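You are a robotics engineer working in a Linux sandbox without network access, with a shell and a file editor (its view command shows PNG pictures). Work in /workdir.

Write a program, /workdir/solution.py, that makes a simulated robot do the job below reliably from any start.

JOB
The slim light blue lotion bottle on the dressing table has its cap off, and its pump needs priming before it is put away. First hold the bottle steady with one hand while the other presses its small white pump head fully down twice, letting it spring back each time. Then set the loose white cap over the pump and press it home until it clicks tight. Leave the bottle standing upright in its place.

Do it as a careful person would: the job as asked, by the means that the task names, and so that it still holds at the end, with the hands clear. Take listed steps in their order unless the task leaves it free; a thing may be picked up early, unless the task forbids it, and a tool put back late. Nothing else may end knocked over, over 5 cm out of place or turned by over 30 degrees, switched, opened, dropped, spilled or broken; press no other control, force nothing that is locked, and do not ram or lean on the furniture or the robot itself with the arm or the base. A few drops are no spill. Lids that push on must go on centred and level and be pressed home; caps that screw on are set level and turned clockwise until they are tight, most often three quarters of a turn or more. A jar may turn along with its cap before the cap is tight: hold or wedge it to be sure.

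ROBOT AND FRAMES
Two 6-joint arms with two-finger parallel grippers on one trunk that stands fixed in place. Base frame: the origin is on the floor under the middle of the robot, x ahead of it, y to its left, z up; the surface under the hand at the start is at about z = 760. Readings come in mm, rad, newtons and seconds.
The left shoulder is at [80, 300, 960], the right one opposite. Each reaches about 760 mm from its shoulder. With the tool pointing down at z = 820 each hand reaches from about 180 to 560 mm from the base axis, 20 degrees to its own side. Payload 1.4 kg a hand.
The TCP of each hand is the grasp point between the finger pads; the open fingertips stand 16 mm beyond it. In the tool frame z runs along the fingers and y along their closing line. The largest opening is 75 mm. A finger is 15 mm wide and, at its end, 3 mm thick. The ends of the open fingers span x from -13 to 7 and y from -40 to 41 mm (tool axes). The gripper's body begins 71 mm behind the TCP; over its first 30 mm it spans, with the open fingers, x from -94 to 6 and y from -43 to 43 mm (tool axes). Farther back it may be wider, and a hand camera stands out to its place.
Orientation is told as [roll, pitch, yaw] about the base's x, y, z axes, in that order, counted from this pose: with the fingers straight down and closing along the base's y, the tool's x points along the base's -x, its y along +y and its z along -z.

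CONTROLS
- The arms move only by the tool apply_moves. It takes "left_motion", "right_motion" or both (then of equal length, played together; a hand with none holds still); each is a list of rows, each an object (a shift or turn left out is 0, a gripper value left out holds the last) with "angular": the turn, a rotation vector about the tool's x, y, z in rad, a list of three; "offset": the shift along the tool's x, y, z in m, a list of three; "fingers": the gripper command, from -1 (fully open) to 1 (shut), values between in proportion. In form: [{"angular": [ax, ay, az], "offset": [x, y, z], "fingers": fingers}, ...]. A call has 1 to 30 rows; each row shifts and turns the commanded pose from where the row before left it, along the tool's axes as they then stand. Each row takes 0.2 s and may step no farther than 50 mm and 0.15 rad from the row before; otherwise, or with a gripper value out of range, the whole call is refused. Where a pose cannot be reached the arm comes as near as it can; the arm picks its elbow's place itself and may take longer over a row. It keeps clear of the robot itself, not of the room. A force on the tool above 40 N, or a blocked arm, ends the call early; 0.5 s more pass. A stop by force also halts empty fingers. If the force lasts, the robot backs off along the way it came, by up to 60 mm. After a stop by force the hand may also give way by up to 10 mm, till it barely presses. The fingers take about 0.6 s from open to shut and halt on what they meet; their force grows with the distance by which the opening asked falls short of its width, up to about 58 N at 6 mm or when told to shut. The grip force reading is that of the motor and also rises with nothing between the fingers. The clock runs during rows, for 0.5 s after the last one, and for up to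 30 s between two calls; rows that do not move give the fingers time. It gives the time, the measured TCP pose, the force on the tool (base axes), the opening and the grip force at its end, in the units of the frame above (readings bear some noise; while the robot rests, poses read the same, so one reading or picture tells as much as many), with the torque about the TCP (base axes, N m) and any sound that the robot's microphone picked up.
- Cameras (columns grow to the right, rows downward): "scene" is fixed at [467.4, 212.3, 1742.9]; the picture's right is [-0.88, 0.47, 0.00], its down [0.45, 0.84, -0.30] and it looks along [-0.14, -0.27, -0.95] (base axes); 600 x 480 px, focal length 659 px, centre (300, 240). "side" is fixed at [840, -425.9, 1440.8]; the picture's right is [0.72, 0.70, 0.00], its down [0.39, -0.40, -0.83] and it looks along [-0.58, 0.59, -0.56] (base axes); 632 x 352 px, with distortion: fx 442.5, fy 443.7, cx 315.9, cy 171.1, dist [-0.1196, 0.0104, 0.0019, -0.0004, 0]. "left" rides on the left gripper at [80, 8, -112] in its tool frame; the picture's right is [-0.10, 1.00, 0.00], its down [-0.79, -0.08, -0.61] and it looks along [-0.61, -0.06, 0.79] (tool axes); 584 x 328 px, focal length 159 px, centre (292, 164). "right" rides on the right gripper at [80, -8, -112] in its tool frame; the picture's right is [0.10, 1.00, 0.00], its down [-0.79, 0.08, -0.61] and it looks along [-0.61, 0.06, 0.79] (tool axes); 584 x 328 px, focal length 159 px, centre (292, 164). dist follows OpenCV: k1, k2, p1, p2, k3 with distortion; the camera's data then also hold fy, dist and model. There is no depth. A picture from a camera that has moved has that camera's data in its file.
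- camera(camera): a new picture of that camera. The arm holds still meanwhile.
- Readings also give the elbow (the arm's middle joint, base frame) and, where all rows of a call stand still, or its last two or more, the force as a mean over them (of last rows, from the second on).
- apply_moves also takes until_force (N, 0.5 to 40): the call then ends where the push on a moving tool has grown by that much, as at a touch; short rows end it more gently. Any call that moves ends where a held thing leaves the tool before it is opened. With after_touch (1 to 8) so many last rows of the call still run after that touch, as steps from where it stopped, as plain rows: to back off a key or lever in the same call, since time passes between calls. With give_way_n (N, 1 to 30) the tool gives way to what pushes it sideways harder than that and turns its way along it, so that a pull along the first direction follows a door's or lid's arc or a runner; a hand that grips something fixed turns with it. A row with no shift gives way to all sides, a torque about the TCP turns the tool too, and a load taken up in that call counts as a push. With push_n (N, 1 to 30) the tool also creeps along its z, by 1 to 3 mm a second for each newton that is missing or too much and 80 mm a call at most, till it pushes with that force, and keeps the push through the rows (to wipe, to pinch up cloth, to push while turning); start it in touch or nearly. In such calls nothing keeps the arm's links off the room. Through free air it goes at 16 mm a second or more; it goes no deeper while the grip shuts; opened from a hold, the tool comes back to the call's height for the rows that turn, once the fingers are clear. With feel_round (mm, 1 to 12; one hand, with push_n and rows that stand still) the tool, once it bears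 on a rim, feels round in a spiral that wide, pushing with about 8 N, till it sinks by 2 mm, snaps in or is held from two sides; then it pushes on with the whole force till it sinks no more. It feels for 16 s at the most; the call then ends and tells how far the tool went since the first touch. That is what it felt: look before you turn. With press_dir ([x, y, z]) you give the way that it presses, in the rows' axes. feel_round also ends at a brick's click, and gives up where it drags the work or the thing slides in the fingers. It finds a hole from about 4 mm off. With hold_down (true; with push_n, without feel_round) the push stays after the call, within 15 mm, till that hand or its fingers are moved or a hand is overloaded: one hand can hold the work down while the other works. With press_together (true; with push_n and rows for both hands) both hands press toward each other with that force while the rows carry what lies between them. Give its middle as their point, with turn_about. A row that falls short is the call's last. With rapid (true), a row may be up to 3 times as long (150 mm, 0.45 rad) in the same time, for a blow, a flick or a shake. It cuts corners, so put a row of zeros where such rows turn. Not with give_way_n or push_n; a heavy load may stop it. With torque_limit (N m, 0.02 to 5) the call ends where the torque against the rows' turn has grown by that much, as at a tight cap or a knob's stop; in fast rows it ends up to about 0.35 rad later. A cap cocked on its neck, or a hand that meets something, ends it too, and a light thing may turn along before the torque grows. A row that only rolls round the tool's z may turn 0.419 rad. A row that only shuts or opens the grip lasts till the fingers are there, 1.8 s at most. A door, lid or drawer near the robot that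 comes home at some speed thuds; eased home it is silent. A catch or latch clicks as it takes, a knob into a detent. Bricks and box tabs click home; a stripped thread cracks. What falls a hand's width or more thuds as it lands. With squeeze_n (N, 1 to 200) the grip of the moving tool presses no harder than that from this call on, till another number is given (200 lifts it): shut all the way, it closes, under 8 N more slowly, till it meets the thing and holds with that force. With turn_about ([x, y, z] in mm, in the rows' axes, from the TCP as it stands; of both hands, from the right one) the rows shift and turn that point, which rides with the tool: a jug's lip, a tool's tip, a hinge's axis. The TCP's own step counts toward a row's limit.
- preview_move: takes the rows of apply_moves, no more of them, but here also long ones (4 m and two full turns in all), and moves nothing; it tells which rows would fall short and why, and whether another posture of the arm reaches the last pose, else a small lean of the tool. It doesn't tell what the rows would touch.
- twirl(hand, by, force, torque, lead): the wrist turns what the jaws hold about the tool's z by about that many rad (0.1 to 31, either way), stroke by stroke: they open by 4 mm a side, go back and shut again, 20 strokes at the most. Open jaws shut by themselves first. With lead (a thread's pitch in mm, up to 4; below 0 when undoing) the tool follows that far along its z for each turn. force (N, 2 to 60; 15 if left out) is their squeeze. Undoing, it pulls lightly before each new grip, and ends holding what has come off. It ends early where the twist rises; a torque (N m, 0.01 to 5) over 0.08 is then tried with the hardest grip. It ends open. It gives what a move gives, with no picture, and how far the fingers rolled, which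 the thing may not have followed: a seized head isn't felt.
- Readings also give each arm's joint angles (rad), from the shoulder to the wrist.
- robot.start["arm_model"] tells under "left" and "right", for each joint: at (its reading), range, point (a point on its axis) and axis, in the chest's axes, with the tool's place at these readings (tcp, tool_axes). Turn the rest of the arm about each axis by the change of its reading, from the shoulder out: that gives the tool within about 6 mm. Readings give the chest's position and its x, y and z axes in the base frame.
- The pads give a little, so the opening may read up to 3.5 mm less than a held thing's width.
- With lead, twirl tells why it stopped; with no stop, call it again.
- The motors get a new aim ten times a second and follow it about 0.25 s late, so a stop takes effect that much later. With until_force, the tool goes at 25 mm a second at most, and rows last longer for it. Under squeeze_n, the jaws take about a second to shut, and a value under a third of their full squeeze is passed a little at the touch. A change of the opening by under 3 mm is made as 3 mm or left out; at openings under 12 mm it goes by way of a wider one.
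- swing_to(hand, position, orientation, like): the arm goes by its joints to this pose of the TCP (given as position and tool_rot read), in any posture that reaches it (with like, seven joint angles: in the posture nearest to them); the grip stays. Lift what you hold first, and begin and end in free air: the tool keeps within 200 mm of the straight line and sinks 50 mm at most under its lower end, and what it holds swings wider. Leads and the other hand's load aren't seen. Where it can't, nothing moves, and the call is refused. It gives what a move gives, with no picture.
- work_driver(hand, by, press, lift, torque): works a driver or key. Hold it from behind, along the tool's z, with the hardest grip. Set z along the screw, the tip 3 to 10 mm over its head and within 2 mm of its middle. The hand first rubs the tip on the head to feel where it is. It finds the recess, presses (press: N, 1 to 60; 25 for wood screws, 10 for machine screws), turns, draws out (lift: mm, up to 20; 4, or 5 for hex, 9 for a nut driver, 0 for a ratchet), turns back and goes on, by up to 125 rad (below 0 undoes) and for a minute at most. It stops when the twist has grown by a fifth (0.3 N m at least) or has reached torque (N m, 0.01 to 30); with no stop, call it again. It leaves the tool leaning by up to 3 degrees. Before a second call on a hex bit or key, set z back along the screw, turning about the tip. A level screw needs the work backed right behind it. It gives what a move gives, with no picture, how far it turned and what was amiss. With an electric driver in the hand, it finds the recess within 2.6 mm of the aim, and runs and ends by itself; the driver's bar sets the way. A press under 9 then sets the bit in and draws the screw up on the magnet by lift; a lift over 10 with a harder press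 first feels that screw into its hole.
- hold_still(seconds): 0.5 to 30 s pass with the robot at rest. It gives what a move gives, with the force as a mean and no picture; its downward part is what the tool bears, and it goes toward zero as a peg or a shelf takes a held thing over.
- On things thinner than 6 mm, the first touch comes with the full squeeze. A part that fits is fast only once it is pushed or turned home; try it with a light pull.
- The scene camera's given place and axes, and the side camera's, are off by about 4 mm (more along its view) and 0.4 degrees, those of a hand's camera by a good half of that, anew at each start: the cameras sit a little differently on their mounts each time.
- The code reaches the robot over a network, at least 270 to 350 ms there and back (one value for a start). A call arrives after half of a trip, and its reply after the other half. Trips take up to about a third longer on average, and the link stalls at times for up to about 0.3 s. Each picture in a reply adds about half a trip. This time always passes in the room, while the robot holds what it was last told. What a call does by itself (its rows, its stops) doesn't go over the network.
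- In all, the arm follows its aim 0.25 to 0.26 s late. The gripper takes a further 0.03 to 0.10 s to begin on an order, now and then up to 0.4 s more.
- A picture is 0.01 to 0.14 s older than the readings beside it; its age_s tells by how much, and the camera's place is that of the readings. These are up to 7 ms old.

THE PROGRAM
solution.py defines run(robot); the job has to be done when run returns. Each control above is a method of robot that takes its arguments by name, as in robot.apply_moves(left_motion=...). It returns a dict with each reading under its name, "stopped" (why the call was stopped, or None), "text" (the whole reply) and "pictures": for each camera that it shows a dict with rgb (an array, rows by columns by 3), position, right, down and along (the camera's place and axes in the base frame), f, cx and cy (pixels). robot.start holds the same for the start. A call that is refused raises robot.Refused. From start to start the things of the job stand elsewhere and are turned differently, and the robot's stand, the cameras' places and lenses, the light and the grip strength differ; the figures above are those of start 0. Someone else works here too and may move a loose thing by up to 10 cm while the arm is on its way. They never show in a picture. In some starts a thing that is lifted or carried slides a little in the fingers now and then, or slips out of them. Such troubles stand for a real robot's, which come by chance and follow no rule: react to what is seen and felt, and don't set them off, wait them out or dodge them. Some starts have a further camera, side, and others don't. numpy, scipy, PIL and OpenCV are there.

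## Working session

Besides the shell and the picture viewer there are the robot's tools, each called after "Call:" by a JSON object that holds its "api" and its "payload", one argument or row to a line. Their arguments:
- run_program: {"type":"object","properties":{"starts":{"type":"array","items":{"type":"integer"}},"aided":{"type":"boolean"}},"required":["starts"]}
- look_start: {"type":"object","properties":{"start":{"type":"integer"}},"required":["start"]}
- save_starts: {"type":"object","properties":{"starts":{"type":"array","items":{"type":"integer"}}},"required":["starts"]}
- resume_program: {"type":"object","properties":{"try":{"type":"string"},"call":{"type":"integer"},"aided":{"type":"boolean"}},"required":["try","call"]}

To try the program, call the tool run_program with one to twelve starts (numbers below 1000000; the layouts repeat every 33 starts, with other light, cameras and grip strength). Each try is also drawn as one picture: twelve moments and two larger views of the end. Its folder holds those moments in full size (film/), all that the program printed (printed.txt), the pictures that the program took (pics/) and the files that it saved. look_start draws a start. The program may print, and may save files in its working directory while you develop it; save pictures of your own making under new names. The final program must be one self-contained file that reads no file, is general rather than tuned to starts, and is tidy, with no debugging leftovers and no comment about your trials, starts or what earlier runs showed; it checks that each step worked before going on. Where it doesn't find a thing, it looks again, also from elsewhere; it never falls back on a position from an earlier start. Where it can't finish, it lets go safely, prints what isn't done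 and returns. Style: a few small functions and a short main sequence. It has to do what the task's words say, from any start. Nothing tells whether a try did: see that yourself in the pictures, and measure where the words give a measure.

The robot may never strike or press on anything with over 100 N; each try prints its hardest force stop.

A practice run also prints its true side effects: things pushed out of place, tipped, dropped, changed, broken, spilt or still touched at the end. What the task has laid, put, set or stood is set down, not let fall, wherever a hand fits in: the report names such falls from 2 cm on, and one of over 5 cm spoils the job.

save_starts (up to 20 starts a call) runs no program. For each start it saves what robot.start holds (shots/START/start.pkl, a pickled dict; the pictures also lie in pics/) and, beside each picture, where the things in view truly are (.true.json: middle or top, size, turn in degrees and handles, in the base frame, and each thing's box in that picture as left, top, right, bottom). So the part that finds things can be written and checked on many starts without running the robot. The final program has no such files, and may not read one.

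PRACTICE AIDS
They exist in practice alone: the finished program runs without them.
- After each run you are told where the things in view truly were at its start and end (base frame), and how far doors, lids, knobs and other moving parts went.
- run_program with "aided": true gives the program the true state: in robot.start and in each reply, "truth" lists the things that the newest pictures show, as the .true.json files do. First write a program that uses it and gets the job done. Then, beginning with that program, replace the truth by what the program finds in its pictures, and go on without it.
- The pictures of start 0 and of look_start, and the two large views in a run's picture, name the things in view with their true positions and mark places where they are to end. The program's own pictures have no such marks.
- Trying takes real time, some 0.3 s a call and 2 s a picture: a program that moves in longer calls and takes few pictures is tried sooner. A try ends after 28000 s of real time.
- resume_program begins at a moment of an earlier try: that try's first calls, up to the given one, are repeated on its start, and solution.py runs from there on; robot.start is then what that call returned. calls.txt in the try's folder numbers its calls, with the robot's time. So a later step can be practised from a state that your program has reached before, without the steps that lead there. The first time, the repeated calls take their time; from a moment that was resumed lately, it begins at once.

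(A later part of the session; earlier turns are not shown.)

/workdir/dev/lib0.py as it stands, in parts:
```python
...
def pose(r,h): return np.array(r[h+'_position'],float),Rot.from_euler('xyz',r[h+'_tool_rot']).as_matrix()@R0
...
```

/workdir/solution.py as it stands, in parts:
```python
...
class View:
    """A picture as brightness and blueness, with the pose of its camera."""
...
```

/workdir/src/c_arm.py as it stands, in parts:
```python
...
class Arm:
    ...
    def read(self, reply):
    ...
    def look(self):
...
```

```bash
cd /workdir && cat final.sh && ./final.sh /tmp/final.py && wc /tmp/final.py && sed -n 1,420p /tmp/final.py
```

```text
#!/bin/bash
# builds the final solution.py without the debug lines
cd /workdir; cat src/a_head.py src/b_vision.py src/c_arm.py src/d_plan.py src/e_job.py | grep -v '#D$' > ${1:-solution.py}; python3 -c "import ast;ast.parse(open('${1:-solution.py}').read())"
 1038  5959 47389 /tmp/final.py
"""Prime the pump of the lotion bottle twice, then put its cap on.

Lengths are in mm, forces in N, angles in rad unless named otherwise.
"""
from collections import namedtuple

import cv2
import numpy as np
from scipy import ndimage
from scipy.linalg import block_diag
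from scipy.spatial.transform import Rotation

UP = np.array([0.0, 0.0, 1.0])
TABLE_Z = 760.0


class Trouble(Exception):
    """A step did not work."""


def unit(v):
    return v / np.linalg.norm(v, axis=-1, keepdims=True)


def turn(rotvec):
    return cv2.Rodrigues(np.asarray(rotvec, float))[0]


def rotvec(matrix):
    return Rotation.from_matrix(matrix).as_rotvec()


def heading(azimuth):
    return np.array([np.cos(azimuth), np.sin(azimuth), 0.0])


def grid(*axes):
    return np.stack(np.meshgrid(*axes, indexing="ij"), -1).reshape(-1, len(axes))


def span(half, step):
    return np.arange(-(half // step), half // step + 1) * step


# ---------------------------------------------------------------- seeing

# A round thing is told by its lines (kind, radius, height, second height or edge rounding,
# 1 if it borders the blue body) and by the solids that hide them (radius, from, to).
Shape = namedtuple("Shape", "middle lines solids")
BOTTLE = Shape(70, [
    ("side", 16.6, 5, 100, 1), ("foot", 16.6, 0, 3.5, 1), ("top", 16.6, 107, 4, 1),
    ("front", 10.6, 107.2, 0, 1), ("side", 10.6, 109, 115, 0),
    ("ring", 16.6, 83.8, 0, 0), ("ring", 16.6, 80, 0, 0), ("ring", 16.6, 15.4, 0, 0),
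], [(15.8, 2, 105.5), (10, 105, 116.5), (6.8, 116, 132)])
CAP = Shape(15, [
    ("side", 12.5, 2, 28, 0), ("foot", 12.5, 0, 0, 0), ("top", 12.5, 30, 1, 0), ("brim", 12.3, 29.8, 0, 0),
], [(11.5, 1, 29)])
HEAD_RADIUS, HEAD_TOP, STROKE = 7.5, 133, 4
COLLAR_TOP, CAP_LOOSE, CAP_HEIGHT, MOUTH_RADIUS = 116, 108, 30, 11.4
Fit = namedtuple("Fit", "foot axis support")


class View:
    """A picture as brightness and blueness, with the pose of its camera."""

    def __init__(self, picture, shift=0):
        self.eye = np.add(picture["position"], shift)
        self.axes = np.array([picture["right"], picture["down"], picture["along"]], float)
        self.f = picture["f"]
        self.centre = np.array([picture["cx"], picture["cy"]]) - 0.5
        log = np.log(picture["rgb"].astype(np.float32) + 15)
        self.light = log.mean(2)
        self.linear = np.exp(2 * self.light)
        over_red, over_green = (tint - np.median(tint) for tint in (log[..., 2] - log[..., i] for i in (0, 1)))
        self.blue = np.minimum(over_red, 3 * over_green + 0.05)

    def project(self, points):
        local = (points - self.eye) @ self.axes.T
        return local[..., :2] / np.maximum(local[..., 2:], 1) * self.f + self.centre

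    def shows(self, pixels):
        return ((pixels > 3) & (pixels < np.array(self.light.shape[::-1]) - 4)).all(-1)


def upright(thing):
    """The turn that takes the vertical to a thing's axis."""
    return turn(np.cross(UP, thing.axis))


def sample(image, pixels):
    return ndimage.map_coordinates(image, [pixels[..., 1], pixels[..., 0]], order=1, mode="nearest")


def line_points(line, eye):
    """Points and outward normals of one line, in a frame whose x-z plane holds the eye."""
    kind, radius, z, extra, _ = line
    if kind == "side":
        c = min(radius / eye[0], 0.5)
        where = grid([-1, 1], np.linspace(z, extra, int((extra - z) / 2) + 1))
        normals = np.c_[np.full(len(where), c), where[:, 0] * np.sqrt(1 - c * c), np.zeros(len(where))]
        return radius * normals + where[:, 1:] * UP, normals
    outward = -1 if kind == "foot" else 1
    behind = kind in ("top", "foot") and outward * (eye[2] - z) > 0
    angles = np.linspace(-1.3, 1.3, 4 * round(radius / 3.5)) + np.pi * behind
    radial = np.c_[np.cos(angles), np.sin(angles), 0 * angles]
    core = (radius - extra) * radial + (z - outward * extra) * UP
    normals = unit(np.cross(core - eye, np.cross(UP, radial)))
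    normals *= np.sign(normals[:, 2:] * outward)
    return core + extra * normals, normals


def outline(view, shape, foot, axis):
    """The visible points of a shape's lines, their normals and the line that each belongs to."""
    height = (view.eye - foot) @ axis
    toward = view.eye - foot - height * axis
    eye = np.array([np.linalg.norm(toward), 0, height])
    frame = np.array([unit(toward), np.cross(axis, unit(toward)), axis])
    parts = [line_points(line, eye) for line in shape.lines]
    points, normals = (np.vstack(column) for column in zip(*parts))
    owner = np.repeat(np.arange(len(parts)), [len(part[0]) for part in parts])
    rays = points + np.linspace(1, 45, 23)[:, None, None] * unit(eye - points)
    seen = np.ones(len(points), bool)
    for radius, low, high in shape.solids:
        inside = (np.hypot(rays[..., 0], rays[..., 1]) < radius) & (rays[..., 2] > low) & (rays[..., 2] < high)
        seen &= ~inside.any(0)
    return foot + points[seen] @ frame, normals[seen] @ frame, owner[seen]


def blue_contrast(view, points, normals, owner, shifts):
    """For each shift, how much bluer it is within the bottle's outline than around it."""
    colour = np.array([line[4] for line in BOTTLE.lines])[owner]
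    blue = cv2.GaussianBlur(np.clip(view.blue, 0, 0.22), (0, 0), 0.7)
    score = np.zeros(len(shifts))
    for pick, weight in (((owner == 0) & (np.arange(len(owner)) % 4 == 0), 0.6), ((owner > 0) & (colour != 0), 0.4)):
        step = 3.5 * normals[pick]
        inner, outer = (view.project(shifts[:, None] + points[pick] + s * step) for s in (-1, 1))
        valid = view.shows(inner) & view.shows(outer)
        gain = (sample(blue, inner) - sample(blue, outer)) * valid
        score += weight * gain.sum(1) / np.maximum(valid.sum(1), 0.5 * pick.sum() + 1)
    return score / 0.22


def edge_contrast(view, points, normals, owner, shifts):
    """For each shift, how well edges run along the outline, with nothing but plain shades beside it."""
    light = cv2.GaussianBlur(view.light, (0, 0), 0.8)
    dx, dy = (cv2.Sobel(light, cv2.CV_32F, *order, scale=1 / 8) for order in ((1, 0), (0, 1)))
    damp = np.hypot(dx, dy) + 0.012
    across = unit(normals @ view.axes[:2].T)
    pixels = view.project(shifts[:, None] + points)
    dx, dy = sample(dx / damp, pixels), sample(dy / damp, pixels)
    along = np.abs(dx * across[:, 1] - dy * across[:, 0])
    return ((np.abs(dx * across[:, 0] + dy * across[:, 1]) - along) * view.shows(pixels)).mean(1)


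def find_edges(view, pixels, across, is_ring, reach):
    """How far from each pixel the nearest strong edge (or thin bright ring) lies, and how clear it is."""
    steps = np.arange(-reach - 1, reach + 1.01, 0.25)
    probes = (pixels[:, None, None] + steps[:, None, None] * across[:, None, None]
              + np.array([[-1], [0], [1]]) * (across[:, ::-1] * [1, -1])[:, None, None])
    light, blue = sample(view.linear, probes).mean(2), sample(view.blue, probes).mean(2)
    light = (light / light.mean(1, keepdims=True) - 1) / 2

    def slope(profile, order):
        return ndimage.gaussian_filter1d(profile, 2.4, order=order, mode="nearest") * 4 ** order

    strength = np.where(is_ring[:, None], np.maximum(-slope(light, 2), 0),
                        np.hypot(slope(light, 1), 1.5 * slope(blue, 1)))
    before, here, after, steps = strength[:, :-2], strength[:, 1:-1], strength[:, 2:], steps[1:-1]
    peaks = (here >= before) & (here > after) & (np.abs(steps) <= reach)
    best = np.arange(len(pixels)), (peaks * np.sqrt(here) * np.exp(-0.5 * (steps / reach) ** 2)).argmax(1)
    bend = np.minimum(before[best] - 2 * here[best] + after[best], -1e-9)
    offset = steps[best[1]] + np.clip(0.125 * (before[best] - after[best]) / bend, -0.25, 0.25)
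    return offset, peaks[best] * here[best] / (here[best] + 0.02)


def refine(view, shape, foot, axis, lean_doubt, fixed):
    """Fit a round thing to the edges near its outline; it neither shifts nor leans along fixed."""
    prior_axis, leans = axis, unit(np.cross(axis, [[1, 0, 0], [0, 1, 0]]))
    pitch = leans @ np.cross(fixed, axis)
    stiffness = block_diag(np.eye(3) / 30 ** 2 + 100 * np.outer(fixed, fixed),
                           np.eye(2) / lean_doubt ** 2 + 1e6 * np.outer(pitch, pitch))
    rings = np.array([line[0] == "ring" for line in shape.lines])
    for reach in (3, 2, 1.5, 1.5, 1.2):
        points, normals, owner = outline(view, shape, foot, axis)
        pixels, across = view.project(points), unit(normals @ view.axes[:2].T)
        offset, weight = find_edges(view, pixels, across, rings[owner], reach)
        shown, middle = view.shows(pixels), foot + shape.middle * axis
        motions = [*np.eye(3), *(np.cross(lean, points - middle) for lean in leans)]
        slopes = np.stack([((view.project(points + 1e-3 * m) - pixels) * across).sum(1) * 1e3 for m in motions], 1)
        prior, change = np.r_[0, 0, 0, leans @ np.cross(axis, prior_axis)], np.zeros(5)
        for _ in range(8):
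            trust = shown * weight / (1 + ((offset - slopes @ change) / max(0.3, reach / 4)) ** 2) / 0.6 ** 2
            change = np.linalg.solve(slopes.T @ (trust[:, None] * slopes) + stiffness,
                                     slopes.T @ (trust * offset) + stiffness @ prior)
        axis = turn(change[3:] @ leans) @ axis
        foot = middle + change[:3] - shape.middle * axis
    agree = shown & (np.abs(offset - slopes @ change) < 0.5) & (weight > 0.3)
    votes = 1 + rings[owner]    # a highlight can fake an outline, but not a ring
    return Fit(foot, axis, votes[agree].sum() / max(votes[shown].sum(), votes.sum() / 2))


def prominence(view, shape, fit):
    """How far the edges on a fit's outline outweigh those beside it."""
    points, normals, _ = outline(view, shape, fit.foot, fit.axis)
    probes = view.project(points) + 0.7 * span(5, 1)[:, None, None] * unit(normals @ view.axes[:2].T)
    light = np.exp(sample(view.light, probes))
    steps = np.abs(light[2:] - light[:-2])
    return np.mean(steps[4] / (steps.max(0) + 3))


def find(view, shape, guess, doubt, lean_doubt, ranging=True):
    """Find a thing within doubt mm of a guess in a hand's picture; None if it is not there.

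    Without ranging the guess's distance is kept, which is safer for a thing that is partly hidden.
    """
    ray = unit(guess.foot + shape.middle * guess.axis - view.eye)
    side = unit(np.cross(ray, guess.axis))
    frame = np.array([side, np.cross(side, ray), ray * ranging])
    if shape is BOTTLE:
        contrast, steps, jolts = blue_contrast, (2.5, 4, 10), grid([0], span(4, 2), span(12, 6))
    else:
        contrast, steps, jolts = edge_contrast, (1.2, 1.2, 8), grid(span(1.2, 1.2), span(3.5, 1.75), span(12, 6))
    shifts = grid(*(span(doubt, step) for step in steps)) @ frame
    found = []
    for roll in span(2 * lean_doubt, 0.06):
        axis = turn(roll * ray) @ guess.axis
        foot = guess.foot + shape.middle * (guess.axis - axis)
        scores = contrast(view, *outline(view, shape, foot, axis), shifts)
        found.append((scores.max(), foot + shifts[scores.argmax()], axis))
    score, foot, axis = max(found, key=lambda item: item[0])
    starts = np.unique(foot + jolts @ frame, axis=0)
    fits = [refine(view, shape, start, axis, lean_doubt, ray - frame[2]) for start in starts]
    merits = [0 if shape is BOTTLE else 4 * prominence(view, shape, fit) - abs((fit.foot - guess.foot) @ ray) / 60
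              for fit in fits]
    fit = fits[np.argmax(np.add(merits, [fit.support for fit in fits]))]
    return fit if fit.support > max(0.4, 0.8 - score) else None


def scan(view, shape, contrast, step):
    """The best places for an upright thing on the table, as (score, foot), best first."""
    shifts = grid(span(40, step), span(40, step), [0])
    tiles = grid(np.arange(320, 720, 80), span(320, 80), [TABLE_Z])
    scores = [contrast(view, *outline(view, shape, tile, UP), shifts) for tile in tiles]
    return sorted(((score.max(), tile + shifts[score.argmax()]) for score, tile in zip(scores, tiles)),
                  key=lambda item: -item[0])


def wall_edges(view, bottle, heights, radius=HEAD_RADIUS, aside=0):
    """How steeply the brightness changes at these heights, up a round wall on the bottle's axis."""
    toward = unit(np.cross(np.cross(bottle.axis, view.eye - bottle.foot), bottle.axis))
    arc = np.array([turn((aside + angle) * bottle.axis) @ toward for angle in span(4.6, 1.1) / radius]) * radius
    light = sample(view.light, view.project(bottle.foot + arc + heights[:, None, None] * bottle.axis)).mean(1)
    return np.gradient(ndimage.gaussian_filter1d(light, 2, mode="nearest"), heights)


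def find_fingertip(view, guess, doubt):
    """Find the other hand's dark fingertip near a guess; None if it doesn't show."""
    plane = np.array([unit(np.cross(guess.axis, view.eye - guess.foot)), guess.axis])
    places = grid(span(doubt, 0.5), span(doubt, 0.5))

    def shade(offsets):
        return sample(view.light, view.project(guess.foot + (places + np.array(offsets)[:, None]) @ plane)).mean(0)

    beside = np.array([(3, 0), (4.5, 1.5), (6, 3)])
    around = np.min([shade(beside), shade(beside * [-1, 1]), shade([(0, -2), (-1.5, -1.5), (1.5, -1.5)])], axis=0)
    scores = around - shade([(0, 2.5), (0, 4), (-1, 5), (1, 5)]) - 0.02 * np.linalg.norm(places, axis=1)
    tip = Fit(guess.foot + places[scores.argmax()] @ plane, guess.axis, scores.max())
    return tip if tip.support > 0.3 else None


def find_mouth(view, guess, doubt):
    """Find the cap's dark mouth, seen from below, near a guess; None if it doesn't show."""
    ray = unit(guess.foot - view.eye)
    side = unit(np.cross(guess.axis, ray))
    frame = np.array([side, guess.axis, np.cross(guess.axis, side)])
    slopes = np.linspace(-2.9, 2.9, 21)
    normals = np.c_[np.sin(slopes), np.cos(slopes), 0 * slopes]
    rim = MOUTH_RADIUS * unit(np.c_[np.sin(slopes), 0 * slopes, (ray @ guess.axis) * np.cos(slopes)])
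    shifts = grid(span(doubt, 0.5), span(doubt, 0.5)) @ frame[:2]
    places, found = guess.foot + shifts, []
    for roll, blur in grid(span(0.035 * (doubt - 3), 0.03), [0, 0.6, 1.2]):
        axes = frame @ turn(roll * frame[2])
        outer, inner = (sample(view.light, view.project(places[:, None] + (rim + (step - blur) * normals) @ axes))
                        for step in (1.2, -1.2))
        scores = (outer - inner).mean(1) - 0.15 * np.linalg.norm(shifts, axis=1) / doubt
        found.append(Fit(places[scores.argmax()], axes[1], scores.max()))
    mouth = max(found, key=lambda fit: fit.support)
    return mouth if mouth.support > 0.3 else None


def mount_error(view, pose):
    """How far a hand's camera truly sits from its given place (tool axes), told by the open fingertips."""
    tips = pose.p + np.array([[5.4, -39.5, 14.7], [5.4, 39.5, 14.7]]) @ pose.R.T
    around, offsets = grid(span(10, 0.25), span(10, 0.25)), []
    for pixel in view.project(tips):
        shade = np.exp(sample(view.light, pixel + around))
        finger = around[shade < np.percentile(shade, [4, 70]).mean()]
        end = np.percentile(finger[:, 1], 1)
        offsets += [finger[finger[:, 1] < end + 3, 0].mean(), end]
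    slopes = np.stack([(view.project(tips - axis) - view.project(tips)).ravel() for axis in pose.R.T], 1)
    return np.clip(np.linalg.lstsq(slopes, offsets, rcond=None)[0], -7, 7)


# ---------------------------------------------------------------- moving

Pose = namedtuple("Pose", "p R")
FINGERS_DOWN = np.diag([-1.0, 1.0, -1.0])
JOINTS = [0, 1, 3, 4, 5, 6]
STIFFNESS = np.array([80, 80, 80, 10, 10, 10]) * 1e3    # N mm per rad
STICKING = np.array([2.5, 10, 5, 3, 2, 3]) * 1e-3       # how far a joint trails its command
GREATEST_LAG = 188                                      # an arm that trails it by much more counts as blocked


def twist(start, end):
    return np.r_[end.p - start.p, rotvec(end.R @ start.R.T)]


def moved(pose, by):
    return Pose(pose.p + by[:3], turn(by[3:]) @ pose.R)


class Arm:
    """One arm: its kinematics, its commanded pose (aim) and its last readings."""

    def __init__(self, robot, side):
        self.robot, self.side, self.sign = robot, side, 1 if side == "left" else -1
        model, chest = robot.start["arm_model"][side], robot.start["chest position"]
        self.zero, self.limits, self.axes, self.points = (
            np.array(model[key], float)[JOINTS] for key in ("at", "range", "axis", "point"))
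        self.points += chest
        self.flange = Pose(np.add(model["tcp"], chest), np.transpose(model["tool_axes"]))
        self.heard_click = False
        self.read(robot.start)
        self.aim, self.sag, self.mishaps = self.pose, np.zeros(6), 0
        self.trail = []         # the poses by which the hand came in
        self.bottle = None      # where this arm finds the bottle; no two arms or cameras quite agree
        self.mount = mount_error(View(robot.start["pictures"][side]), self.pose)

    def read(self, reply):
        rotation = Rotation.from_euler("xyz", reply[self.side + "_tool_rot"]).as_matrix()
        self.pose = Pose(np.array(reply[self.side + "_position"], float), rotation @ FINGERS_DOWN)
        self.angles = np.array(reply[self.side + "_joint angles"])[JOINTS]
        self.force = np.array(reply[self.side + "_wrist_force"])
        self.width = reply[self.side + "_width"]
        self.heard_click |= "snap" in reply["text"] or "click" in reply["text"]

    def chain(self, angles):
        """The tool's pose and Jacobian at these joint angles."""
        p, R, axes, points = np.zeros(3), np.eye(3), [], []
        for axis, point, angle in zip(self.axes, self.points, angles - self.zero):
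            axes.append(R @ axis)
            points.append(R @ point + p)
            step = turn(axis * angle)
            p, R = p + R @ (point - step @ point), R @ step
        tool = Pose(R @ self.flange.p + p, R @ self.flange.R)
        return tool, np.hstack([np.cross(axes, tool.p - points), axes]).T

    def solve(self, goal):
        """Joint angles for a pose; None if it is out of reach."""
        angles = self.zero
        for _ in range(20):
            tool, jacobian = self.chain(angles)
            step = np.linalg.solve(jacobian, twist(tool, goal))
            if np.abs(step).max() < 1e-4:
                return angles
            angles = np.clip(angles + step / max(1, 2 * np.abs(step).max()), *self.limits.T)
        return None

    def reaches(self, goal, push=0):
        """Whether the arm can take a pose and push down there, with some reach to spare."""
        angles = self.solve(Pose(goal.p + 15 * unit(goal.p - self.points[1]), goal.R))
        if angles is None:
            return False
        jacobian = self.chain(angles)[1]
        give = jacobian[2] / STIFFNESS
        pushing = angles - give * min(push, 1.1 * GREATEST_LAG / np.linalg.norm(jacobian[:3] @ give))
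        return all((np.abs(each - self.limits.mean(1)) < np.ptp(self.limits, axis=1) / 2 - 0.08).all()
                   for each in (angles, pushing))

    def play(self, aim, pace=30, still=0, opening=None, **options):
        """Take the aim straight to a new one, by pace mm a row at most."""
        change = twist(self.aim, aim)
        count = int(max(np.linalg.norm(change[:3]), 250 * np.linalg.norm(change[3:])) // pace) + 1
        rows = []
        for k in range(count):
            axes = moved(self.aim, change * k / count).R
            rows.append({"offset": list(change[:3] @ axes / count / 1000), "angular": list(change[3:] @ axes / count)})
        rows += [{} for _ in range(still)]
        if opening is not None:
            rows[0]["fingers"] = 1 - opening / 37.5
        for first in range(0, len(rows), 30):
            reply = self.robot.apply_moves(**{self.side + "_motion": rows[first:first + 30]}, **options)
            self.read(reply)
            if reply["stopped"]:
                self.aim = self.pose
                raise Trouble(f"the {self.side} hand was {reply['stopped']}")
        self.aim = aim

    def go(self, goal, within=np.inf, pace=30, push=np.zeros(3), **options):
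        """Move to a pose, leading each joint by its friction and by what it yields under the push."""
        angles = self.solve(goal)
        if angles is None:
            raise Trouble(f"the {self.side} hand cannot reach its place")
        tool, jacobian = self.chain(angles)
        sag, misses = self.sag, []
        for _ in range(4):
            way = np.linalg.solve(jacobian, twist(self.pose, goal))
            lead = self.sag + STICKING * np.clip(way / 0.002, -1, 1) + push @ jacobian[:3] / STIFFNESS
            self.play(moved(goal, twist(tool, self.chain(angles + lead)[0])), pace, **options)
            error = twist(self.pose, goal)
            if within < np.inf:
                self.sag = self.sag + 0.4 * np.clip(np.linalg.solve(jacobian, error), -0.01, 0.01)
            misses.append(np.linalg.norm(error[:3]))
            if misses[-1] < within:
                return
        if misses[-1] > 0.7 * misses[0]:    # something is in the way, so the error is no sag
            self.sag = sag

    def fingers(self, opening, squeeze=20):
        self.play(self.aim, still=5, opening=opening, squeeze_n=squeeze)
```

```bash
cd /workdir && sed -n 420,760p /tmp/final.py
```

```text
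        self.play(self.aim, still=5, opening=opening, squeeze_n=squeeze)

    def look(self):
        reply = self.robot.camera(camera=self.side)
        view = View(reply["pictures"][self.side], self.pose.R @ self.mount)
        return view


# ---------------------------------------------------------------- choosing postures

# A way leads a point of the tool (tip) to a thing along an azimuth, the hand leaning with the thing
# or not. Its stations tell the hand's outward tilt, the tip's height over the thing's foot, how far
# back the tip is, and how far from the last estimate the thing may appear there.
Way = namedtuple("Way", "arm azimuth tip stations leans", defaults=[True])
Station = namedtuple("Station", "tilt height back doubt")
TCP, FINGER_END = np.zeros(3), np.array([5.5, 0, 15.0])
LOOKOUT = Station(np.radians(42), 190, 90, 40)
HARDEST_PUSH = 38


def holding_way(arm, azimuth):
    tilt = np.radians(78)
    stations = [LOOKOUT, Station(tilt, 112, 60, 20), Station(tilt, 90, 22, 10), Station(tilt, 86, 5, 5)]
    return Way(arm, azimuth, TCP, stations)


def pressing_way(arm, azimuth, tilt, top):
    stations = [LOOKOUT, Station(tilt, top + 27, 35, 20), Station(tilt, top + 18, 0, 12)]
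    return Way(arm, azimuth, FINGER_END, stations, leans=False)


def picking_way(arm, azimuth, tilt):
    slope = np.sin(tilt)
    stations = [Station(max(tilt, 0.6), 180, 140 * slope, 25), Station(tilt, 65, 55 * slope, 12),
                Station(tilt, 38, 12 * slope, 8), Station(tilt, 23, 0, 4)]
    return Way(arm, azimuth, TCP, stations)


def capping_way(arm, azimuth, tilt, rim):
    stations = [Station(tilt, 175, 90, 40), Station(tilt, 155, 35, 15), Station(tilt, 141, 0, 5)]
    return Way(arm, azimuth, rim, stations)


def final_tilt(way):
    return way.stations[-1].tilt


def attitude(azimuth, tilt):
    return turn(azimuth * UP) @ turn([0, -tilt, 0]) @ FINGERS_DOWN


def stance(way, thing, station):
    lean = upright(thing)
    R = (lean if way.leans else np.eye(3)) @ attitude(way.azimuth, station.tilt)
    return Pose(thing.foot + lean @ (station.height * UP - station.back * heading(way.azimuth)) - R @ way.tip, R)


def hand_points():
    """Points on the partly open fingers, the gripper's body and the camera, in the tool's frame."""
    z, across, outward, side = grid(np.linspace(16, -50, 12), np.linspace(0, 1, 12), [0, 0.5, 1], [-1, 1]).T
    x = 8 + across * (np.interp(z, [-50, -32, 16], [-94, -50, -6]) - 8)
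    y = side * (12 + outward * np.interp(z, [-50, 16], [37, 16]))
    return np.vstack([np.c_[x, y, z], grid(np.linspace(-90, 6, 9), span(45, 9), [-71]),
                      grid(np.arange(0, 101, 10), span(18, 18), [-120])])


def clearance(way, thing, shape, other):
    """How near the hand comes, on its way to a thing, to another one."""
    corners = np.array([(pose.p + hand_points() @ pose.R.T) for pose in (stance(way, thing, s) for s in way.stations)])
    points = corners[:-1] + np.linspace(0, 1, 6)[:, None, None, None] * np.diff(corners, axis=0) - other.foot
    return min(np.hypot(np.maximum(np.hypot(points[..., 0], points[..., 1]) - radius, 0),
                        np.maximum(points[..., 2] - top, 0)).min() for radius, _, top in shape.solids)


def passable(way, thing, push=0, slack=0):
    """Whether the arm reaches all stations, and the last one even with a tilt that is less by slack."""
    last = way.stations[-1]
    return (way.arm.reaches(stance(way, thing, last._replace(tilt=last.tilt - slack)), push)
            and all(way.arm.reaches(stance(way, thing, station)) for station in way.stations))


def swerve(way, thing):
    """By how many degrees a way's azimuth differs from that of the straight arm."""
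    x, y, _ = thing.foot - way.arm.points[0]
    return abs(np.degrees(way.azimuth - np.arctan2(y, x)))


def cheapest(options, cost, works, what):
    for option in sorted(options, key=cost):
        if works(option):
            return option
    raise Trouble(f"there is no way to reach {what}")


def holding_ways(arms, places, cap):
    """The ways to hold the bottle at all of these places, clear of the cap."""
    ways = [holding_way(arm, -arm.sign * np.radians(azimuth)) for arm in arms for azimuth in range(20, 101, 5)]
    return [way for way in ways
            if all(passable(way, place) and (not cap or clearance(way, place, CAP, cap) > 20) for place in places)]


def plan_sliding(arms, bottle, place, cap):
    return cheapest(holding_ways(arms, [bottle, place], cap), lambda way: swerve(way, bottle), bool, "the bottle")


def plan_pressing(arms, bottle, top, cap):
    """Ways for the holding and the pressing hand, from sides far enough apart."""
    def cost(pair):
        swerves = sum(swerve(way, bottle) ** 2 for way in pair)
        return swerves / 100 + np.degrees(final_tilt(pair[1])) + 15 * pair[1].arm.mishaps

    def works(pair):
        return passable(pair[1], bottle, HARDEST_PUSH, slack=0.02)

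    pairs = [(way, pressing_way(arm, way.azimuth - arm.sign * np.radians(apart), np.radians(tilt), top))
             for way in holding_ways(arms, [bottle], cap) for arm in arms if arm is not way.arm
             for apart in (120, 135) for tilt in range(26, 67, 2)]
    return cheapest(pairs, cost, works, "the bottle with both hands")


def plan_capping(arm, tilt, rim, bottle):
    ways = [capping_way(arm, azimuth, tilt, rim) for azimuth in np.radians(span(100, 10))]
    return cheapest(ways, lambda way: swerve(way, bottle), lambda way: passable(way, bottle), "the pump")


def plan_watching(arm, azimuth, bottle):
    """A way to look up into the cap's mouth, about square to the way of the hand that brings it."""
    ways = [holding_way(arm, azimuth - arm.sign * np.radians(apart)) for apart in range(60, 121, 10)]
    ways = [way._replace(stations=way.stations[:2]) for way in ways]
    return cheapest(ways, lambda way: abs(np.cos(way.azimuth - azimuth)),
                    lambda way: passable(way, bottle), "a view of the pump")


def suits_capping(arm, tilt, bottle):
    """Whether a hand that has taken the cap with this tilt can bring it over the pump and see it there."""
    x, y, _ = bottle.foot - arm.points[0]
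    return tilt > 0.4 and passable(capping_way(arm, np.arctan2(y, x), tilt, np.array([13, 0, 19])), bottle, slack=0.12)


def plan_picking(arms, bottle, cap):
    """A way to the cap that keeps clear of the bottle, if possible one that suits the capping."""
    def cost(way):
        room = clearance(way, cap, BOTTLE, bottle)
        return (abs(np.degrees(final_tilt(way)) - 40) + 0.2 * swerve(way, cap) + 4 * max(25 - room, 0)
                + 100 * (not suits[way.arm, final_tilt(way)]) + 15 * way.arm.mishaps)

    def works(way):
        return (clearance(way, cap, BOTTLE, bottle) > 4 and passable(way, cap, slack=0.08)
                and way.arm.reaches(stance(way, bottle, LOOKOUT)))

    suits = {(arm, tilt): suits_capping(arm, tilt, bottle) for arm in arms for tilt in np.radians(range(-2, 51, 4))}
    ways = [picking_way(arm, azimuth, tilt) for arm, tilt in suits for azimuth in np.radians(span(130, 10))]
    return cheapest(ways, cost, works, "the cap")


def plan_clearing(way, bottle, cap):
    """A place near the cap, not toward the table's edge, that leaves the hand the most room beside the bottle."""
    spots = [cap._replace(foot=cap.foot + 55 * np.cross(cap.axis, np.cross(heading(azimuth), cap.axis)))
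             for azimuth in np.radians(span(90, 30))]
    return cheapest(spots, lambda spot: -clearance(way, spot, BOTTLE, bottle),
                    lambda spot: way.arm.reaches(stance(way, spot, way.stations[-2])), "a free place for the cap")


# ---------------------------------------------------------------- finding things

class Job:
    """What is known and what is done so far."""

    def __init__(self, robot):
        self.robot = robot
        self.arms = [Arm(robot, side) for side in ("left", "right")]
        self.worker, self.helper = self.arms    # one presses, picks or caps; the other holds or watches
        self.bottle = self.cap = None           # where they were last seen from afar
        self.place = None                       # where the bottle stood before the capping
        self.grip = self.taken = None           # the cap in the worker's tool frame, and how it was picked up
        self.strokes, self.offers, self.nudged, self.cap_set = 0, 0, False, False

    def choose(self, worker=None, helper=None):
        self.worker, self.helper = sorted(self.arms, key=lambda arm: (arm is not worker, arm is helper))

    def cap_tight(self):
        return self.cap_set and self.worker.heard_click


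def retrace(arm):
    while arm.trail:
        arm.go(arm.trail.pop(), pace=20)


def withdraw(arm):
    """Go back the way the hand came, then out of the scene camera's way."""
    retrace(arm)
    if arm.pose.p[2] < TABLE_Z + 170:
        arm.go(Pose(np.r_[arm.pose.p[:2], TABLE_Z + 185], arm.pose.R))
    rest = Pose(np.array([370, 350 * arm.sign, TABLE_Z + 210]), attitude(-0.3 * arm.sign, 0.6))
    if np.linalg.norm(rest.p - arm.pose.p) > 20:
        arm.go(rest)
        if np.linalg.norm(rest.p - arm.pose.p) > 8:
            arm.aim, arm.sag = arm.pose, np.zeros(6)


def let_go(job):
    """Lift the working hand off, open the one that may hold the bottle, and take both away."""
    withdraw(job.worker)
    if job.helper.width < 70:
        job.helper.fingers(75)
    withdraw(job.helper)


def overviews(job):
    """Pictures of the table: the scene camera's, then, as long as more are asked for, the hands'."""
    reply = job.robot.camera(camera="scene")
    yield View(reply["pictures"]["scene"])
    for arm in job.arms:
        arm.go(Pose(np.array([400, 130 * arm.sign, TABLE_Z + 230]), attitude(-0.5 * arm.sign, 0.7)))
        view = arm.look()
        withdraw(arm)
        yield view


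def spot_bottle(view, last):
    found = [Fit(foot, UP, score + 0.2 * bool(last and np.linalg.norm(foot - last.foot) < 20))
             for score, foot in scan(view, BOTTLE, blue_contrast, 3)]
    bottle = max(found, key=lambda fit: fit.support)
    return bottle if bottle.support > 0.38 else None


def spot_cap(view, bottle):
    covered = view.project(bottle.foot + np.arange(0, 140, 10)[:, None] * UP)
    for score, foot in scan(view, CAP, edge_contrast, 1.5):
        apart = np.linalg.norm(covered - view.project(foot + 20 * UP), axis=1).min()
        if score > 0.55 and apart / view.f * np.linalg.norm(foot - view.eye) > 20:
            return Fit(foot, UP, score)
    return None


def survey(job, need_cap):
    """Find the bottle, and with it the cap if that stands on the table."""
    for view in overviews(job):
        bottle = spot_bottle(view, job.bottle)
        cap = bottle and spot_cap(view, bottle)
        if bottle and (cap or not need_cap):
            job.bottle, job.cap = bottle, cap
            return
    raise Trouble("the bottle or its cap is not to be seen")


def sight(view, shape, guess, doubt, ranging=True):
    lean_doubt = 0.015 + doubt / 900 if shape is BOTTLE else 0.002
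    thing = find(view, shape, guess, doubt, lean_doubt, ranging)
    if thing is None:
        raise Trouble(f"the {'bottle' if shape is BOTTLE else 'cap'} is not where it was")
    return thing


def approach(way, shape, thing, stations):
    """Go from station to station, looking at the thing from each. Returns where the arm finds it."""
    for station in stations:
        for _ in range(2 if station.doubt < 6 else 1):
            goal = stance(way, thing, station)
            if np.linalg.norm(goal.p - way.arm.pose.p) > 1.5:
                way.arm.go(goal, within=station.doubt / 4, pace=min(station.doubt + 5, 30))
                thing = sight(way.arm.look(), shape, thing, station.doubt)
        way.arm.trail.append(goal)
    return thing


def see_bottle(arm, ranging=False):
    view = arm.look()
    arm.bottle = sight(view, BOTTLE, arm.bottle, 8, ranging)
    return view


def cross_check(job, view, thing, finder, doubt):
    """Have the helper find a thing that the worker brings to the bottle, and so mend the worker's depth and height.

    Returns the thing's axis as the helper sees it; None if it doesn't.
    """
    side = see_bottle(job.helper)
    bottle, transfer = job.worker.bottle, upright(job.helper.bottle) @ upright(job.worker.bottle).T
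    guess = Fit(job.helper.bottle.foot + transfer @ (thing.foot - bottle.foot), transfer @ thing.axis, 1)
    found = finder(side, guess, doubt)
    if found is None or (found.foot - job.helper.bottle.foot) @ job.helper.bottle.axis < COLLAR_TOP - 2:
        return None     # anything lower is the bottle's own shoulder
    error, ray = (found.foot - guess.foot) @ transfer, (found.foot - side.eye) @ transfer
    across = np.cross(thing.foot - view.eye, bottle.axis)
    error -= ray * (error @ across) / (ray @ across)
    job.worker.bottle = bottle._replace(foot=bottle.foot - error)
    return found.axis @ transfer


# ---------------------------------------------------------------- holding and pressing

def over(way, height):
    return stance(way, way.arm.bottle, way.stations[-1]._replace(height=height))


def aim_fingertip(job, way, top):
    """Centre the pressing fingertip over the bottle's top by the cameras of both hands."""
    arm = job.worker
    for _ in range(5):
        arm.go(over(way, top + 14), within=1.5, pace=10)
        view, tip = see_bottle(arm), arm.pose.p + arm.pose.R @ way.tip
        cross_check(job, view, arm.bottle._replace(foot=tip), find_fingertip, 9)
        if np.linalg.norm(np.cross(tip - arm.bottle.foot, arm.bottle.axis)) < 4:
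            return
    raise Trouble("the fingertip does not settle over the bottle")


def shift_at(height, before, after):
    """How far a point on a thing's axis has moved."""
    return after.foot - before.foot + height * (after.axis - before.axis)


def follow_bottle(job):
    """Look at the held bottle, and tell the worker how its top has shifted."""
    before, view = job.helper.bottle, see_bottle(job.helper, ranging=True)
    shift = shift_at(HEAD_TOP, before, job.helper.bottle)
    job.worker.bottle = job.worker.bottle._replace(foot=job.worker.bottle.foot + shift * [1, 1, 0])
    return view


def pump_is_bare(arm):
    """Whether the dark gap under the pump head shows."""
    view = see_bottle(arm)
    edges = wall_edges(view, arm.bottle, np.arange(COLLAR_TOP - 2, HEAD_TOP - 5, 0.25))
    return np.abs(edges).max() > 0.085


def grip_bottle(way, bottle, stations):
    way.arm.bottle = approach(way, BOTTLE, bottle, stations)
    way.arm.fingers(0, squeeze=30)
    if not 28 < way.arm.width < 37:
        raise Trouble("the bottle is not in the hand")


def take_hold(job, top):
    """Bring one hand's fingertip over the bottle's top and grip the bottle with the other."""
    holding, pressing = plan_pressing(job.arms, job.bottle, top, job.cap)
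    job.choose(worker=pressing.arm)
    job.helper.fingers(75)
```

```bash
cd /workdir && sed -n 760,1040p /tmp/final.py
```

```text
    job.helper.fingers(75)
    job.worker.fingers(0)
    job.helper.bottle = approach(holding, BOTTLE, job.bottle, holding.stations[:2])
    if job.cap_set and pump_is_bare(job.helper):
        job.cap_set = job.cap is None
        raise Trouble("the cap is not on the bottle")
    job.worker.bottle = approach(pressing, BOTTLE, job.bottle, pressing.stations)
    aim_fingertip(job, pressing, top)
    grip_bottle(holding, job.helper.bottle, holding.stations[2:])
    return pressing


def push_down(way, height, enough):
    """Press on the bottle's top with the fingertip, harder and harder till it is enough."""
    arm, touch, push = way.arm, over(way, height), 14
    arm.go(over(way, height + 9), within=1.5, pace=8)
    arm.go(touch, pace=5)
    for _ in range(6):
        arm.go(touch, pace=10, push=-push * UP, still=2)
        lag = np.linalg.norm(arm.aim.p - arm.pose.p)
        more = min(33 - arm.force[2], push * (GREATEST_LAG / lag - 1), 12)
        if enough() or more < 1:
            return
        push += more


def prime(job):
    """Hold the bottle and work the pump, watching its head with the holding hand's camera."""
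    way = take_hold(job, HEAD_TOP)
    heights = np.arange(HEAD_TOP - 7, HEAD_TOP + 2, 0.25)

    def edges():
        return wall_edges(follow_bottle(job), job.helper.bottle, heights)

    at_rest = edges()
    while job.strokes < 2:
        push_down(way, HEAD_TOP - STROKE / 2, lambda: way.arm.force[2] > 27)
        pressed, force = edges(), way.arm.force[2]
        way.arm.go(over(way, HEAD_TOP + 10), within=2, pace=15)
        released, edge = edges(), np.abs(pressed).argmax()
        change = abs(pressed[edge] - at_rest[edge])
        if force < 15 or change < 0.04 or heights[edge] > HEAD_TOP - STROKE / 2:
            raise Trouble("the pump head did not go down")
        if abs(released[edge] - pressed[edge]) < 0.3 * change:
            raise Trouble("the pump head did not spring back")
        job.strokes += 1


def slide_back(job):
    """Take the bottle back to its place, from which the capping has pushed it."""
    way = plan_sliding([job.helper] if job.grip else job.arms, job.bottle, job.place, job.cap)
    job.choose(helper=way.arm)
    arm, shift = way.arm, np.r_[job.place.foot - job.bottle.foot, 0, 0, 0]
    arm.fingers(75)
    grip_bottle(way, job.bottle, way.stations)
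    arm.go(moved(arm.pose, shift), pace=5)
    arm.trail = [moved(pose, shift) for pose in arm.trail]


def press_cap(job):
    """Hold the bottle and press the cap home."""
    top = CAP_LOOSE + CAP_HEIGHT
    way = take_hold(job, top)
    follow_bottle(job)
    job.worker.heard_click = False
    push_down(way, top - 1, job.cap_tight)
    way.arm.go(over(way, top + 10), pace=15)
    if not job.cap_tight():
        raise Trouble("the cap did not click")


# ---------------------------------------------------------------- handling the cap

# The cap fits the collar more closely than the arm can be placed, so it is offered tipped. Each step tells
# the rim's height, the tip and how far the rim is to nudge the collar on, to be sure that they touch.
TIP, OFFSET = np.radians(18), 3.5
SEATING = [(COLLAR_TOP + 1, TIP, 2.5), (COLLAR_TOP - 1, 0.65 * TIP, 2.5), (COLLAR_TOP - 4, 0.45 * TIP, 2),
           (CAP_LOOSE + 1.5, 0.15 * TIP, 1), (CAP_LOOSE, 0, 0)]


def grips_cap(arm):
    return 20 < arm.width < 28


def cap_in_hand(job, view, ranging=False):
    """Find the cap between the fingers anew, as it may have slid."""
    arm = job.worker
    if not grips_cap(arm):
        raise Trouble("the cap is not in the hand")
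    guess = Fit(arm.pose.p + arm.pose.R @ job.grip.foot, arm.pose.R @ job.grip.axis, 1)
    cap = find(view, CAP, guess, 6, 0.02, ranging) or guess
    job.grip = Fit((cap.foot - arm.pose.p) @ arm.pose.R, cap.axis @ arm.pose.R, cap.support)
    return cap


def grip_tilt(grip):
    return np.arctan2(-grip.axis[0], -grip.axis[2])


def cap_stance(way, thing, grip, height, back=0, tip=0):
    """The pose that puts the cap's rim at a height over a thing's foot, its near side tipped down."""
    return stance(way._replace(tip=grip.foot), thing, Station(grip_tilt(grip) + tip, height, back, 0))


def release_cap(job):
    job.worker.fingers(50)
    job.grip = None


def put_down(job, way, spot):
    """Stand the cap on the table."""
    way.arm.go(cap_stance(way, spot, job.grip, 10), within=2, pace=15)
    way.arm.go(cap_stance(way, spot, job.grip, -2), pace=4, push=-UP)
    release_cap(job)
    way.arm.trail = [stance(way, spot, station) for station in way.stations[:2]]


def put_back(job):
    """Stand the cap where it was taken from."""
    way, spot = job.taken
    for station in way.stations[:2]:
        way.arm.go(stance(way, spot, station), pace=20)
    put_down(job, way, spot)


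def pick_cap(job):
    """Take the cap up; where it stands too close to the bottle for a good grip, only move it aside."""
    way = plan_picking(job.arms, job.bottle, job.cap)
    job.choose(worker=way.arm)
    arm = way.arm
    arm.fingers(46)
    arm.go(stance(way, job.bottle, LOOKOUT))
    bottle = sight(arm.look(), BOTTLE, job.bottle, LOOKOUT.doubt)
    guess = bottle._replace(foot=bottle.foot + upright(bottle) @ (job.cap.foot - job.bottle.foot))
    cap = approach(way, CAP, guess, way.stations)
    arm.fingers(0)
    job.grip, job.taken = Fit((cap.foot - arm.pose.p) @ arm.pose.R, cap.axis @ arm.pose.R, 1), (way, cap)
    job.offers = 0
    cap_in_hand(job, arm.look(), ranging=True)
    if suits_capping(arm, final_tilt(way), job.bottle):
        retrace(arm)
    else:
        arm.go(cap_stance(way, cap, job.grip, 12), pace=10)
        put_down(job, way, plan_clearing(way, bottle, cap))


def rim_place(job, way, cap):
    """Where the cap's rim is from the bottle's foot: ahead along the way, to its left, and up."""
    return (cap.foot - job.worker.bottle.foot) @ upright(job.worker.bottle) @ turn(way.azimuth * UP)


def line_up(job, way, height, back, tip, within):
    """Bring the cap's rim to a place by the bottle's top, as the cameras of both hands see it."""
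    arm, whole_mouth_shows = job.worker, height > HEAD_TOP
    for _ in range(4):
        arm.go(cap_stance(way, arm.bottle, job.grip, height, back, tip), within=within, pace=6)
        view = see_bottle(arm)
        cap = cap_in_hand(job, view)
        axis = cross_check(job, view, cap, find_mouth, 12 if whole_mouth_shows else 5)
        skew = 0
        if whole_mouth_shows and axis is not None:
            skew = np.linalg.norm(axis - cap.axis)
            job.grip = job.grip._replace(axis=unit(2 * axis + cap.axis) @ arm.pose.R)
        miss = rim_place(job, way, cap) - [-back, 0, height]
        if np.linalg.norm(miss * [0.6, 1, 1]) < within and skew < 0.1:
            return


def cap_sits(job, way):
    """Whether the worker sees the cap's rim down at its seat, and the helper sees none at the collar's top."""
    view, side = see_bottle(job.worker), see_bottle(job.helper)
    rim = wall_edges(side, job.helper.bottle, COLLAR_TOP + span(3.5, 0.25), 12, 0.6 * job.helper.sign)
    place, bottle = rim_place(job, way, cap_in_hand(job, view)), job.worker.bottle
    ray = (bottle.foot + BOTTLE.middle * bottle.axis - view.eye) @ upright(bottle) @ turn(way.azimuth * UP)
    _, left, height = place - 0.5 * ray * place[0] / ray[0]    # a gap in depth is partly an error of range
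    return abs(place[0]) < 7.5 and abs(left) < 2.5 and abs(height - CAP_LOOSE) < 5 and np.abs(rim).max() < 0.12


def seat_cap(job, way, standing):
    """Catch the collar with the tipped cap's near rim, then level and lower the cap."""
    arm, ahead = job.worker, 0
    line_up(job, way, HEAD_TOP + 10, 0, 0, 4)
    level = arm.bottle
    line_up(job, way, HEAD_TOP + 10, OFFSET, TIP, 3)
    line_up(job, way, COLLAR_TOP + 7, OFFSET, TIP, 2.5)
    line_up(job, way, COLLAR_TOP + 1.5, OFFSET, TIP, 1.5)
    line_up(job, way, COLLAR_TOP + 1.3, 1, TIP, 1.2)
    tipped, untouched = arm.bottle, job.helper.bottle
    drift = shift_at(COLLAR_TOP, tipped, level)    # the arm's error changes as the hand turns
    for height, tip, nudge in SEATING:
        arm.bottle = tipped._replace(foot=tipped.foot + drift * (1 - tip / TIP))
        push = 0.5 * (height < COLLAR_TOP - 2)
        arm.go(cap_stance(way, arm.bottle, job.grip, height, -ahead - nudge, tip), pace=3, push=-push * UP)
        see_bottle(job.helper)
        lean = COLLAR_TOP * (job.helper.bottle.axis - standing) @ heading(way.azimuth)
        ahead += np.clip(nudge - lean, -5, 3)    # a bottle that slides instead of leaning is followed
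    arm.bottle = arm.bottle._replace(foot=arm.bottle.foot + job.helper.bottle.foot - untouched.foot)


def set_cap(job):
    """Put the cap over the pump and the collar, and let go of it once it is seen to sit there."""
    arm, helper = job.worker, job.helper
    job.offers, job.place, job.nudged = job.offers + 1, job.place or job.bottle, True
    arm.heard_click = False
    way = plan_capping(arm, grip_tilt(job.grip), job.grip.foot, job.bottle)
    watching = plan_watching(helper, way.azimuth, job.bottle)
    arm.bottle = approach(way, BOTTLE, job.bottle, way.stations[:2])
    helper.fingers(75)
    helper.bottle = approach(watching, BOTTLE, job.bottle, watching.stations)
    arm.trail.append(cap_stance(way, arm.bottle, job.grip, HEAD_TOP + 20))
    standing = helper.bottle.axis
    for _ in range(3):
        seat_cap(job, way, standing)
        if cap_sits(job, way):
            release_cap(job)
            job.cap_set = True
            return
        arm.go(Pose(arm.pose.p + 20 * arm.bottle.axis, arm.pose.R), pace=4)
    raise Trouble("the cap does not go over the collar")


# ---------------------------------------------------------------- the main sequence

def next_step(job):
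    """Look at the table, and do what is due."""
    if not grips_cap(job.worker):
        job.grip = None
    survey(job, need_cap=not (job.grip or job.cap_set))
    nudged, job.nudged = job.nudged, False
    if job.strokes < 2:
        prime(job)
    elif nudged and np.linalg.norm(job.bottle.foot - job.place.foot) > 12:
        slide_back(job)
    elif job.cap_set:
        press_cap(job)
    elif job.grip and job.offers >= 2:
        put_back(job)
    else:
        if not job.grip:
            pick_cap(job)
        if job.grip:
            set_cap(job)


def attempt(step, job):
    """Do a step and tell whether it worked."""
    try:
        step(job)
        return True
    except (Trouble, job.robot.Refused) as trouble:
        print("Trouble:", trouble)
        job.worker.mishaps += 1
        return False


def clear_hands(job):
    return any(attempt(let_go, job) for _ in range(4))


def report(job):
    standing = attempt(lambda job: survey(job, need_cap=False), job)
    steps = {"priming the pump twice": job.strokes >= 2, "setting the cap on": job.cap_set,
             "pressing the cap home": job.cap_tight(), "leaving the bottle upright": standing}
    left = [step for step, done in steps.items() if not done]
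    print("Not done: " + ", ".join(left) if left else "The pump is primed and the cap is on tight.")


def run(robot):
    job = Job(robot)
    clear_hands(job)
    for _ in range(16):
        attempt(next_step, job)
        clear_hands(job)
        if job.cap_tight():
            break
    if job.grip and grips_cap(job.worker):
        attempt(put_back, job)
        clear_hands(job)
    report(job)
```

```bash
cd /workdir && grep -n -A8 "def look" src/c_arm.py; grep -n -A12 "def overviews" src/*.py; cat dev/dbg.py | head -60; cat mk.sh
```

```text
124:    def look(self):
125-        reply = self.robot.camera(camera=self.side)
126-        self.reply = {**self.reply, "truth": reply.get("truth", [])}  #D
127-        view = View(reply["pictures"][self.side], self.pose.R @ self.mount)
128-        view.truth = reply.get("truth")  #D
129-        return view
130-
131-
src/e_job.py:49:def overviews(job):
src/e_job.py-50-    """Pictures of the table: the scene camera's, then, as long as more are asked for, the hands'."""
src/e_job.py-51-    reply = job.robot.camera(camera="scene")
src/e_job.py-52-    KEEP(scene=reply["pictures"]["scene"], truth=reply.get("truth"))  #D
src/e_job.py-53-    DBG("truth", state(reply.get("truth", [])))  #D
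src/e_job.py-54-    yield View(reply["pictures"]["scene"])
src/e_job.py-55-    for arm in job.arms:
src/e_job.py-56-        arm.go(Pose(np.array([400, 130 * arm.sign, TABLE_Z + 230]), attitude(-0.5 * arm.sign, 0.7)))
src/e_job.py-57-        view = arm.look()
src/e_job.py-58-        withdraw(arm)
src/e_job.py-59-        yield view
src/e_job.py-60-
src/e_job.py-61-
import pickle
np.set_printoptions(precision=1, suppress=True, linewidth=250)
def DBG(*a):
    with open('log.txt', 'a') as f: print(*a, file=f)
def KEEP(**k):
    with open('keep.pkl', 'ab') as f: pickle.dump(k, f)
def tr(r, n): return [t for t in r['truth'] if t['name'] == n][0]
def state(truth):
    d = {t['name']: t for t in truth}; o = []
    for n, k in (('face lotion bottle', 'B'), ('face lotion bottle pump', 'P'), ('face lotion bottle cap', 'C')):
        if n in d: o.append(f"{k} {[round(x) for x in d[n]['centre']]} " + (f"now {d[n]['now']}" if 'now' in d[n] else f"tilt {d[n].get('tilt')}"))
    return ' | '.join(o)
def heard(reply):
    return [l for l in reply['text'].split('\n') if not l.startswith(('left', 'right', 'chest', 't:', 'stops so far'))]
def rel(arm, way):
    d = {t['name']: t for t in arm.reply.get('truth', [])}
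    if not all(k in d for k in ('face lotion bottle pump', 'face lotion bottle cap')): return f"Fz {arm.force[2]:.0f}"
    P, C = d['face lotion bottle pump'], d['face lotion bottle cap']
    ax = -np.array(P['axis']); r = np.array(C['centre']) - P['centre']; lat = r - (r @ ax) * ax
    f, l = heading(way.azimuth), heading(way.azimuth + np.pi / 2)
    return f"T {lat @ f:.0f},{lat @ l:.0f},{r @ ax + 126.5 - 15:.1f} Bt {np.degrees(ax @ f):.1f},{np.degrees(ax @ l):.1f} Ct {C['tilt']} Fz {arm.force[2]:.0f}" + (f" now {P['now']}" if P['now'] else "")
#!/bin/bash
# usage: mk.sh files... (after head, vision, arm)
cd /workdir; cat src/a_head.py dev/dbg.py src/b_vision.py src/c_arm.py "$@" > solution.py; python3 -c "import ast;ast.parse(open('solution.py').read())"
```

```bash
cd /workdir && cp -r src src_dev_backup && python3 - <<'E'
import re
p='src/c_arm.py'; s=open(p).read()
old=s[s.index("    def look(self):"):s.index("        return view\n")+len("        return view\n")]
new='''    def look(self):
        picture = self.robot.camera(camera=self.side)["pictures"][self.side]
        return View(picture, self.pose.R @ self.mount)
'''
s=s.replace(old,new); open(p,'w').write(s)
E
./final.sh && python3 -m pyflakes solution.py; grep -n "def look" -A4 solution.py; grep -n -i "DBG\|KEEP(\|truth\|open(" solution.py; awk 'length>120' solution.py | wc -l
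```

```text
422:    def look(self):
423-        picture = self.robot.camera(camera=self.side)["pictures"][self.side]
424-        return View(picture, self.pose.R @ self.mount)
425-
426-
0
python3.13: No module named pyflakes
```

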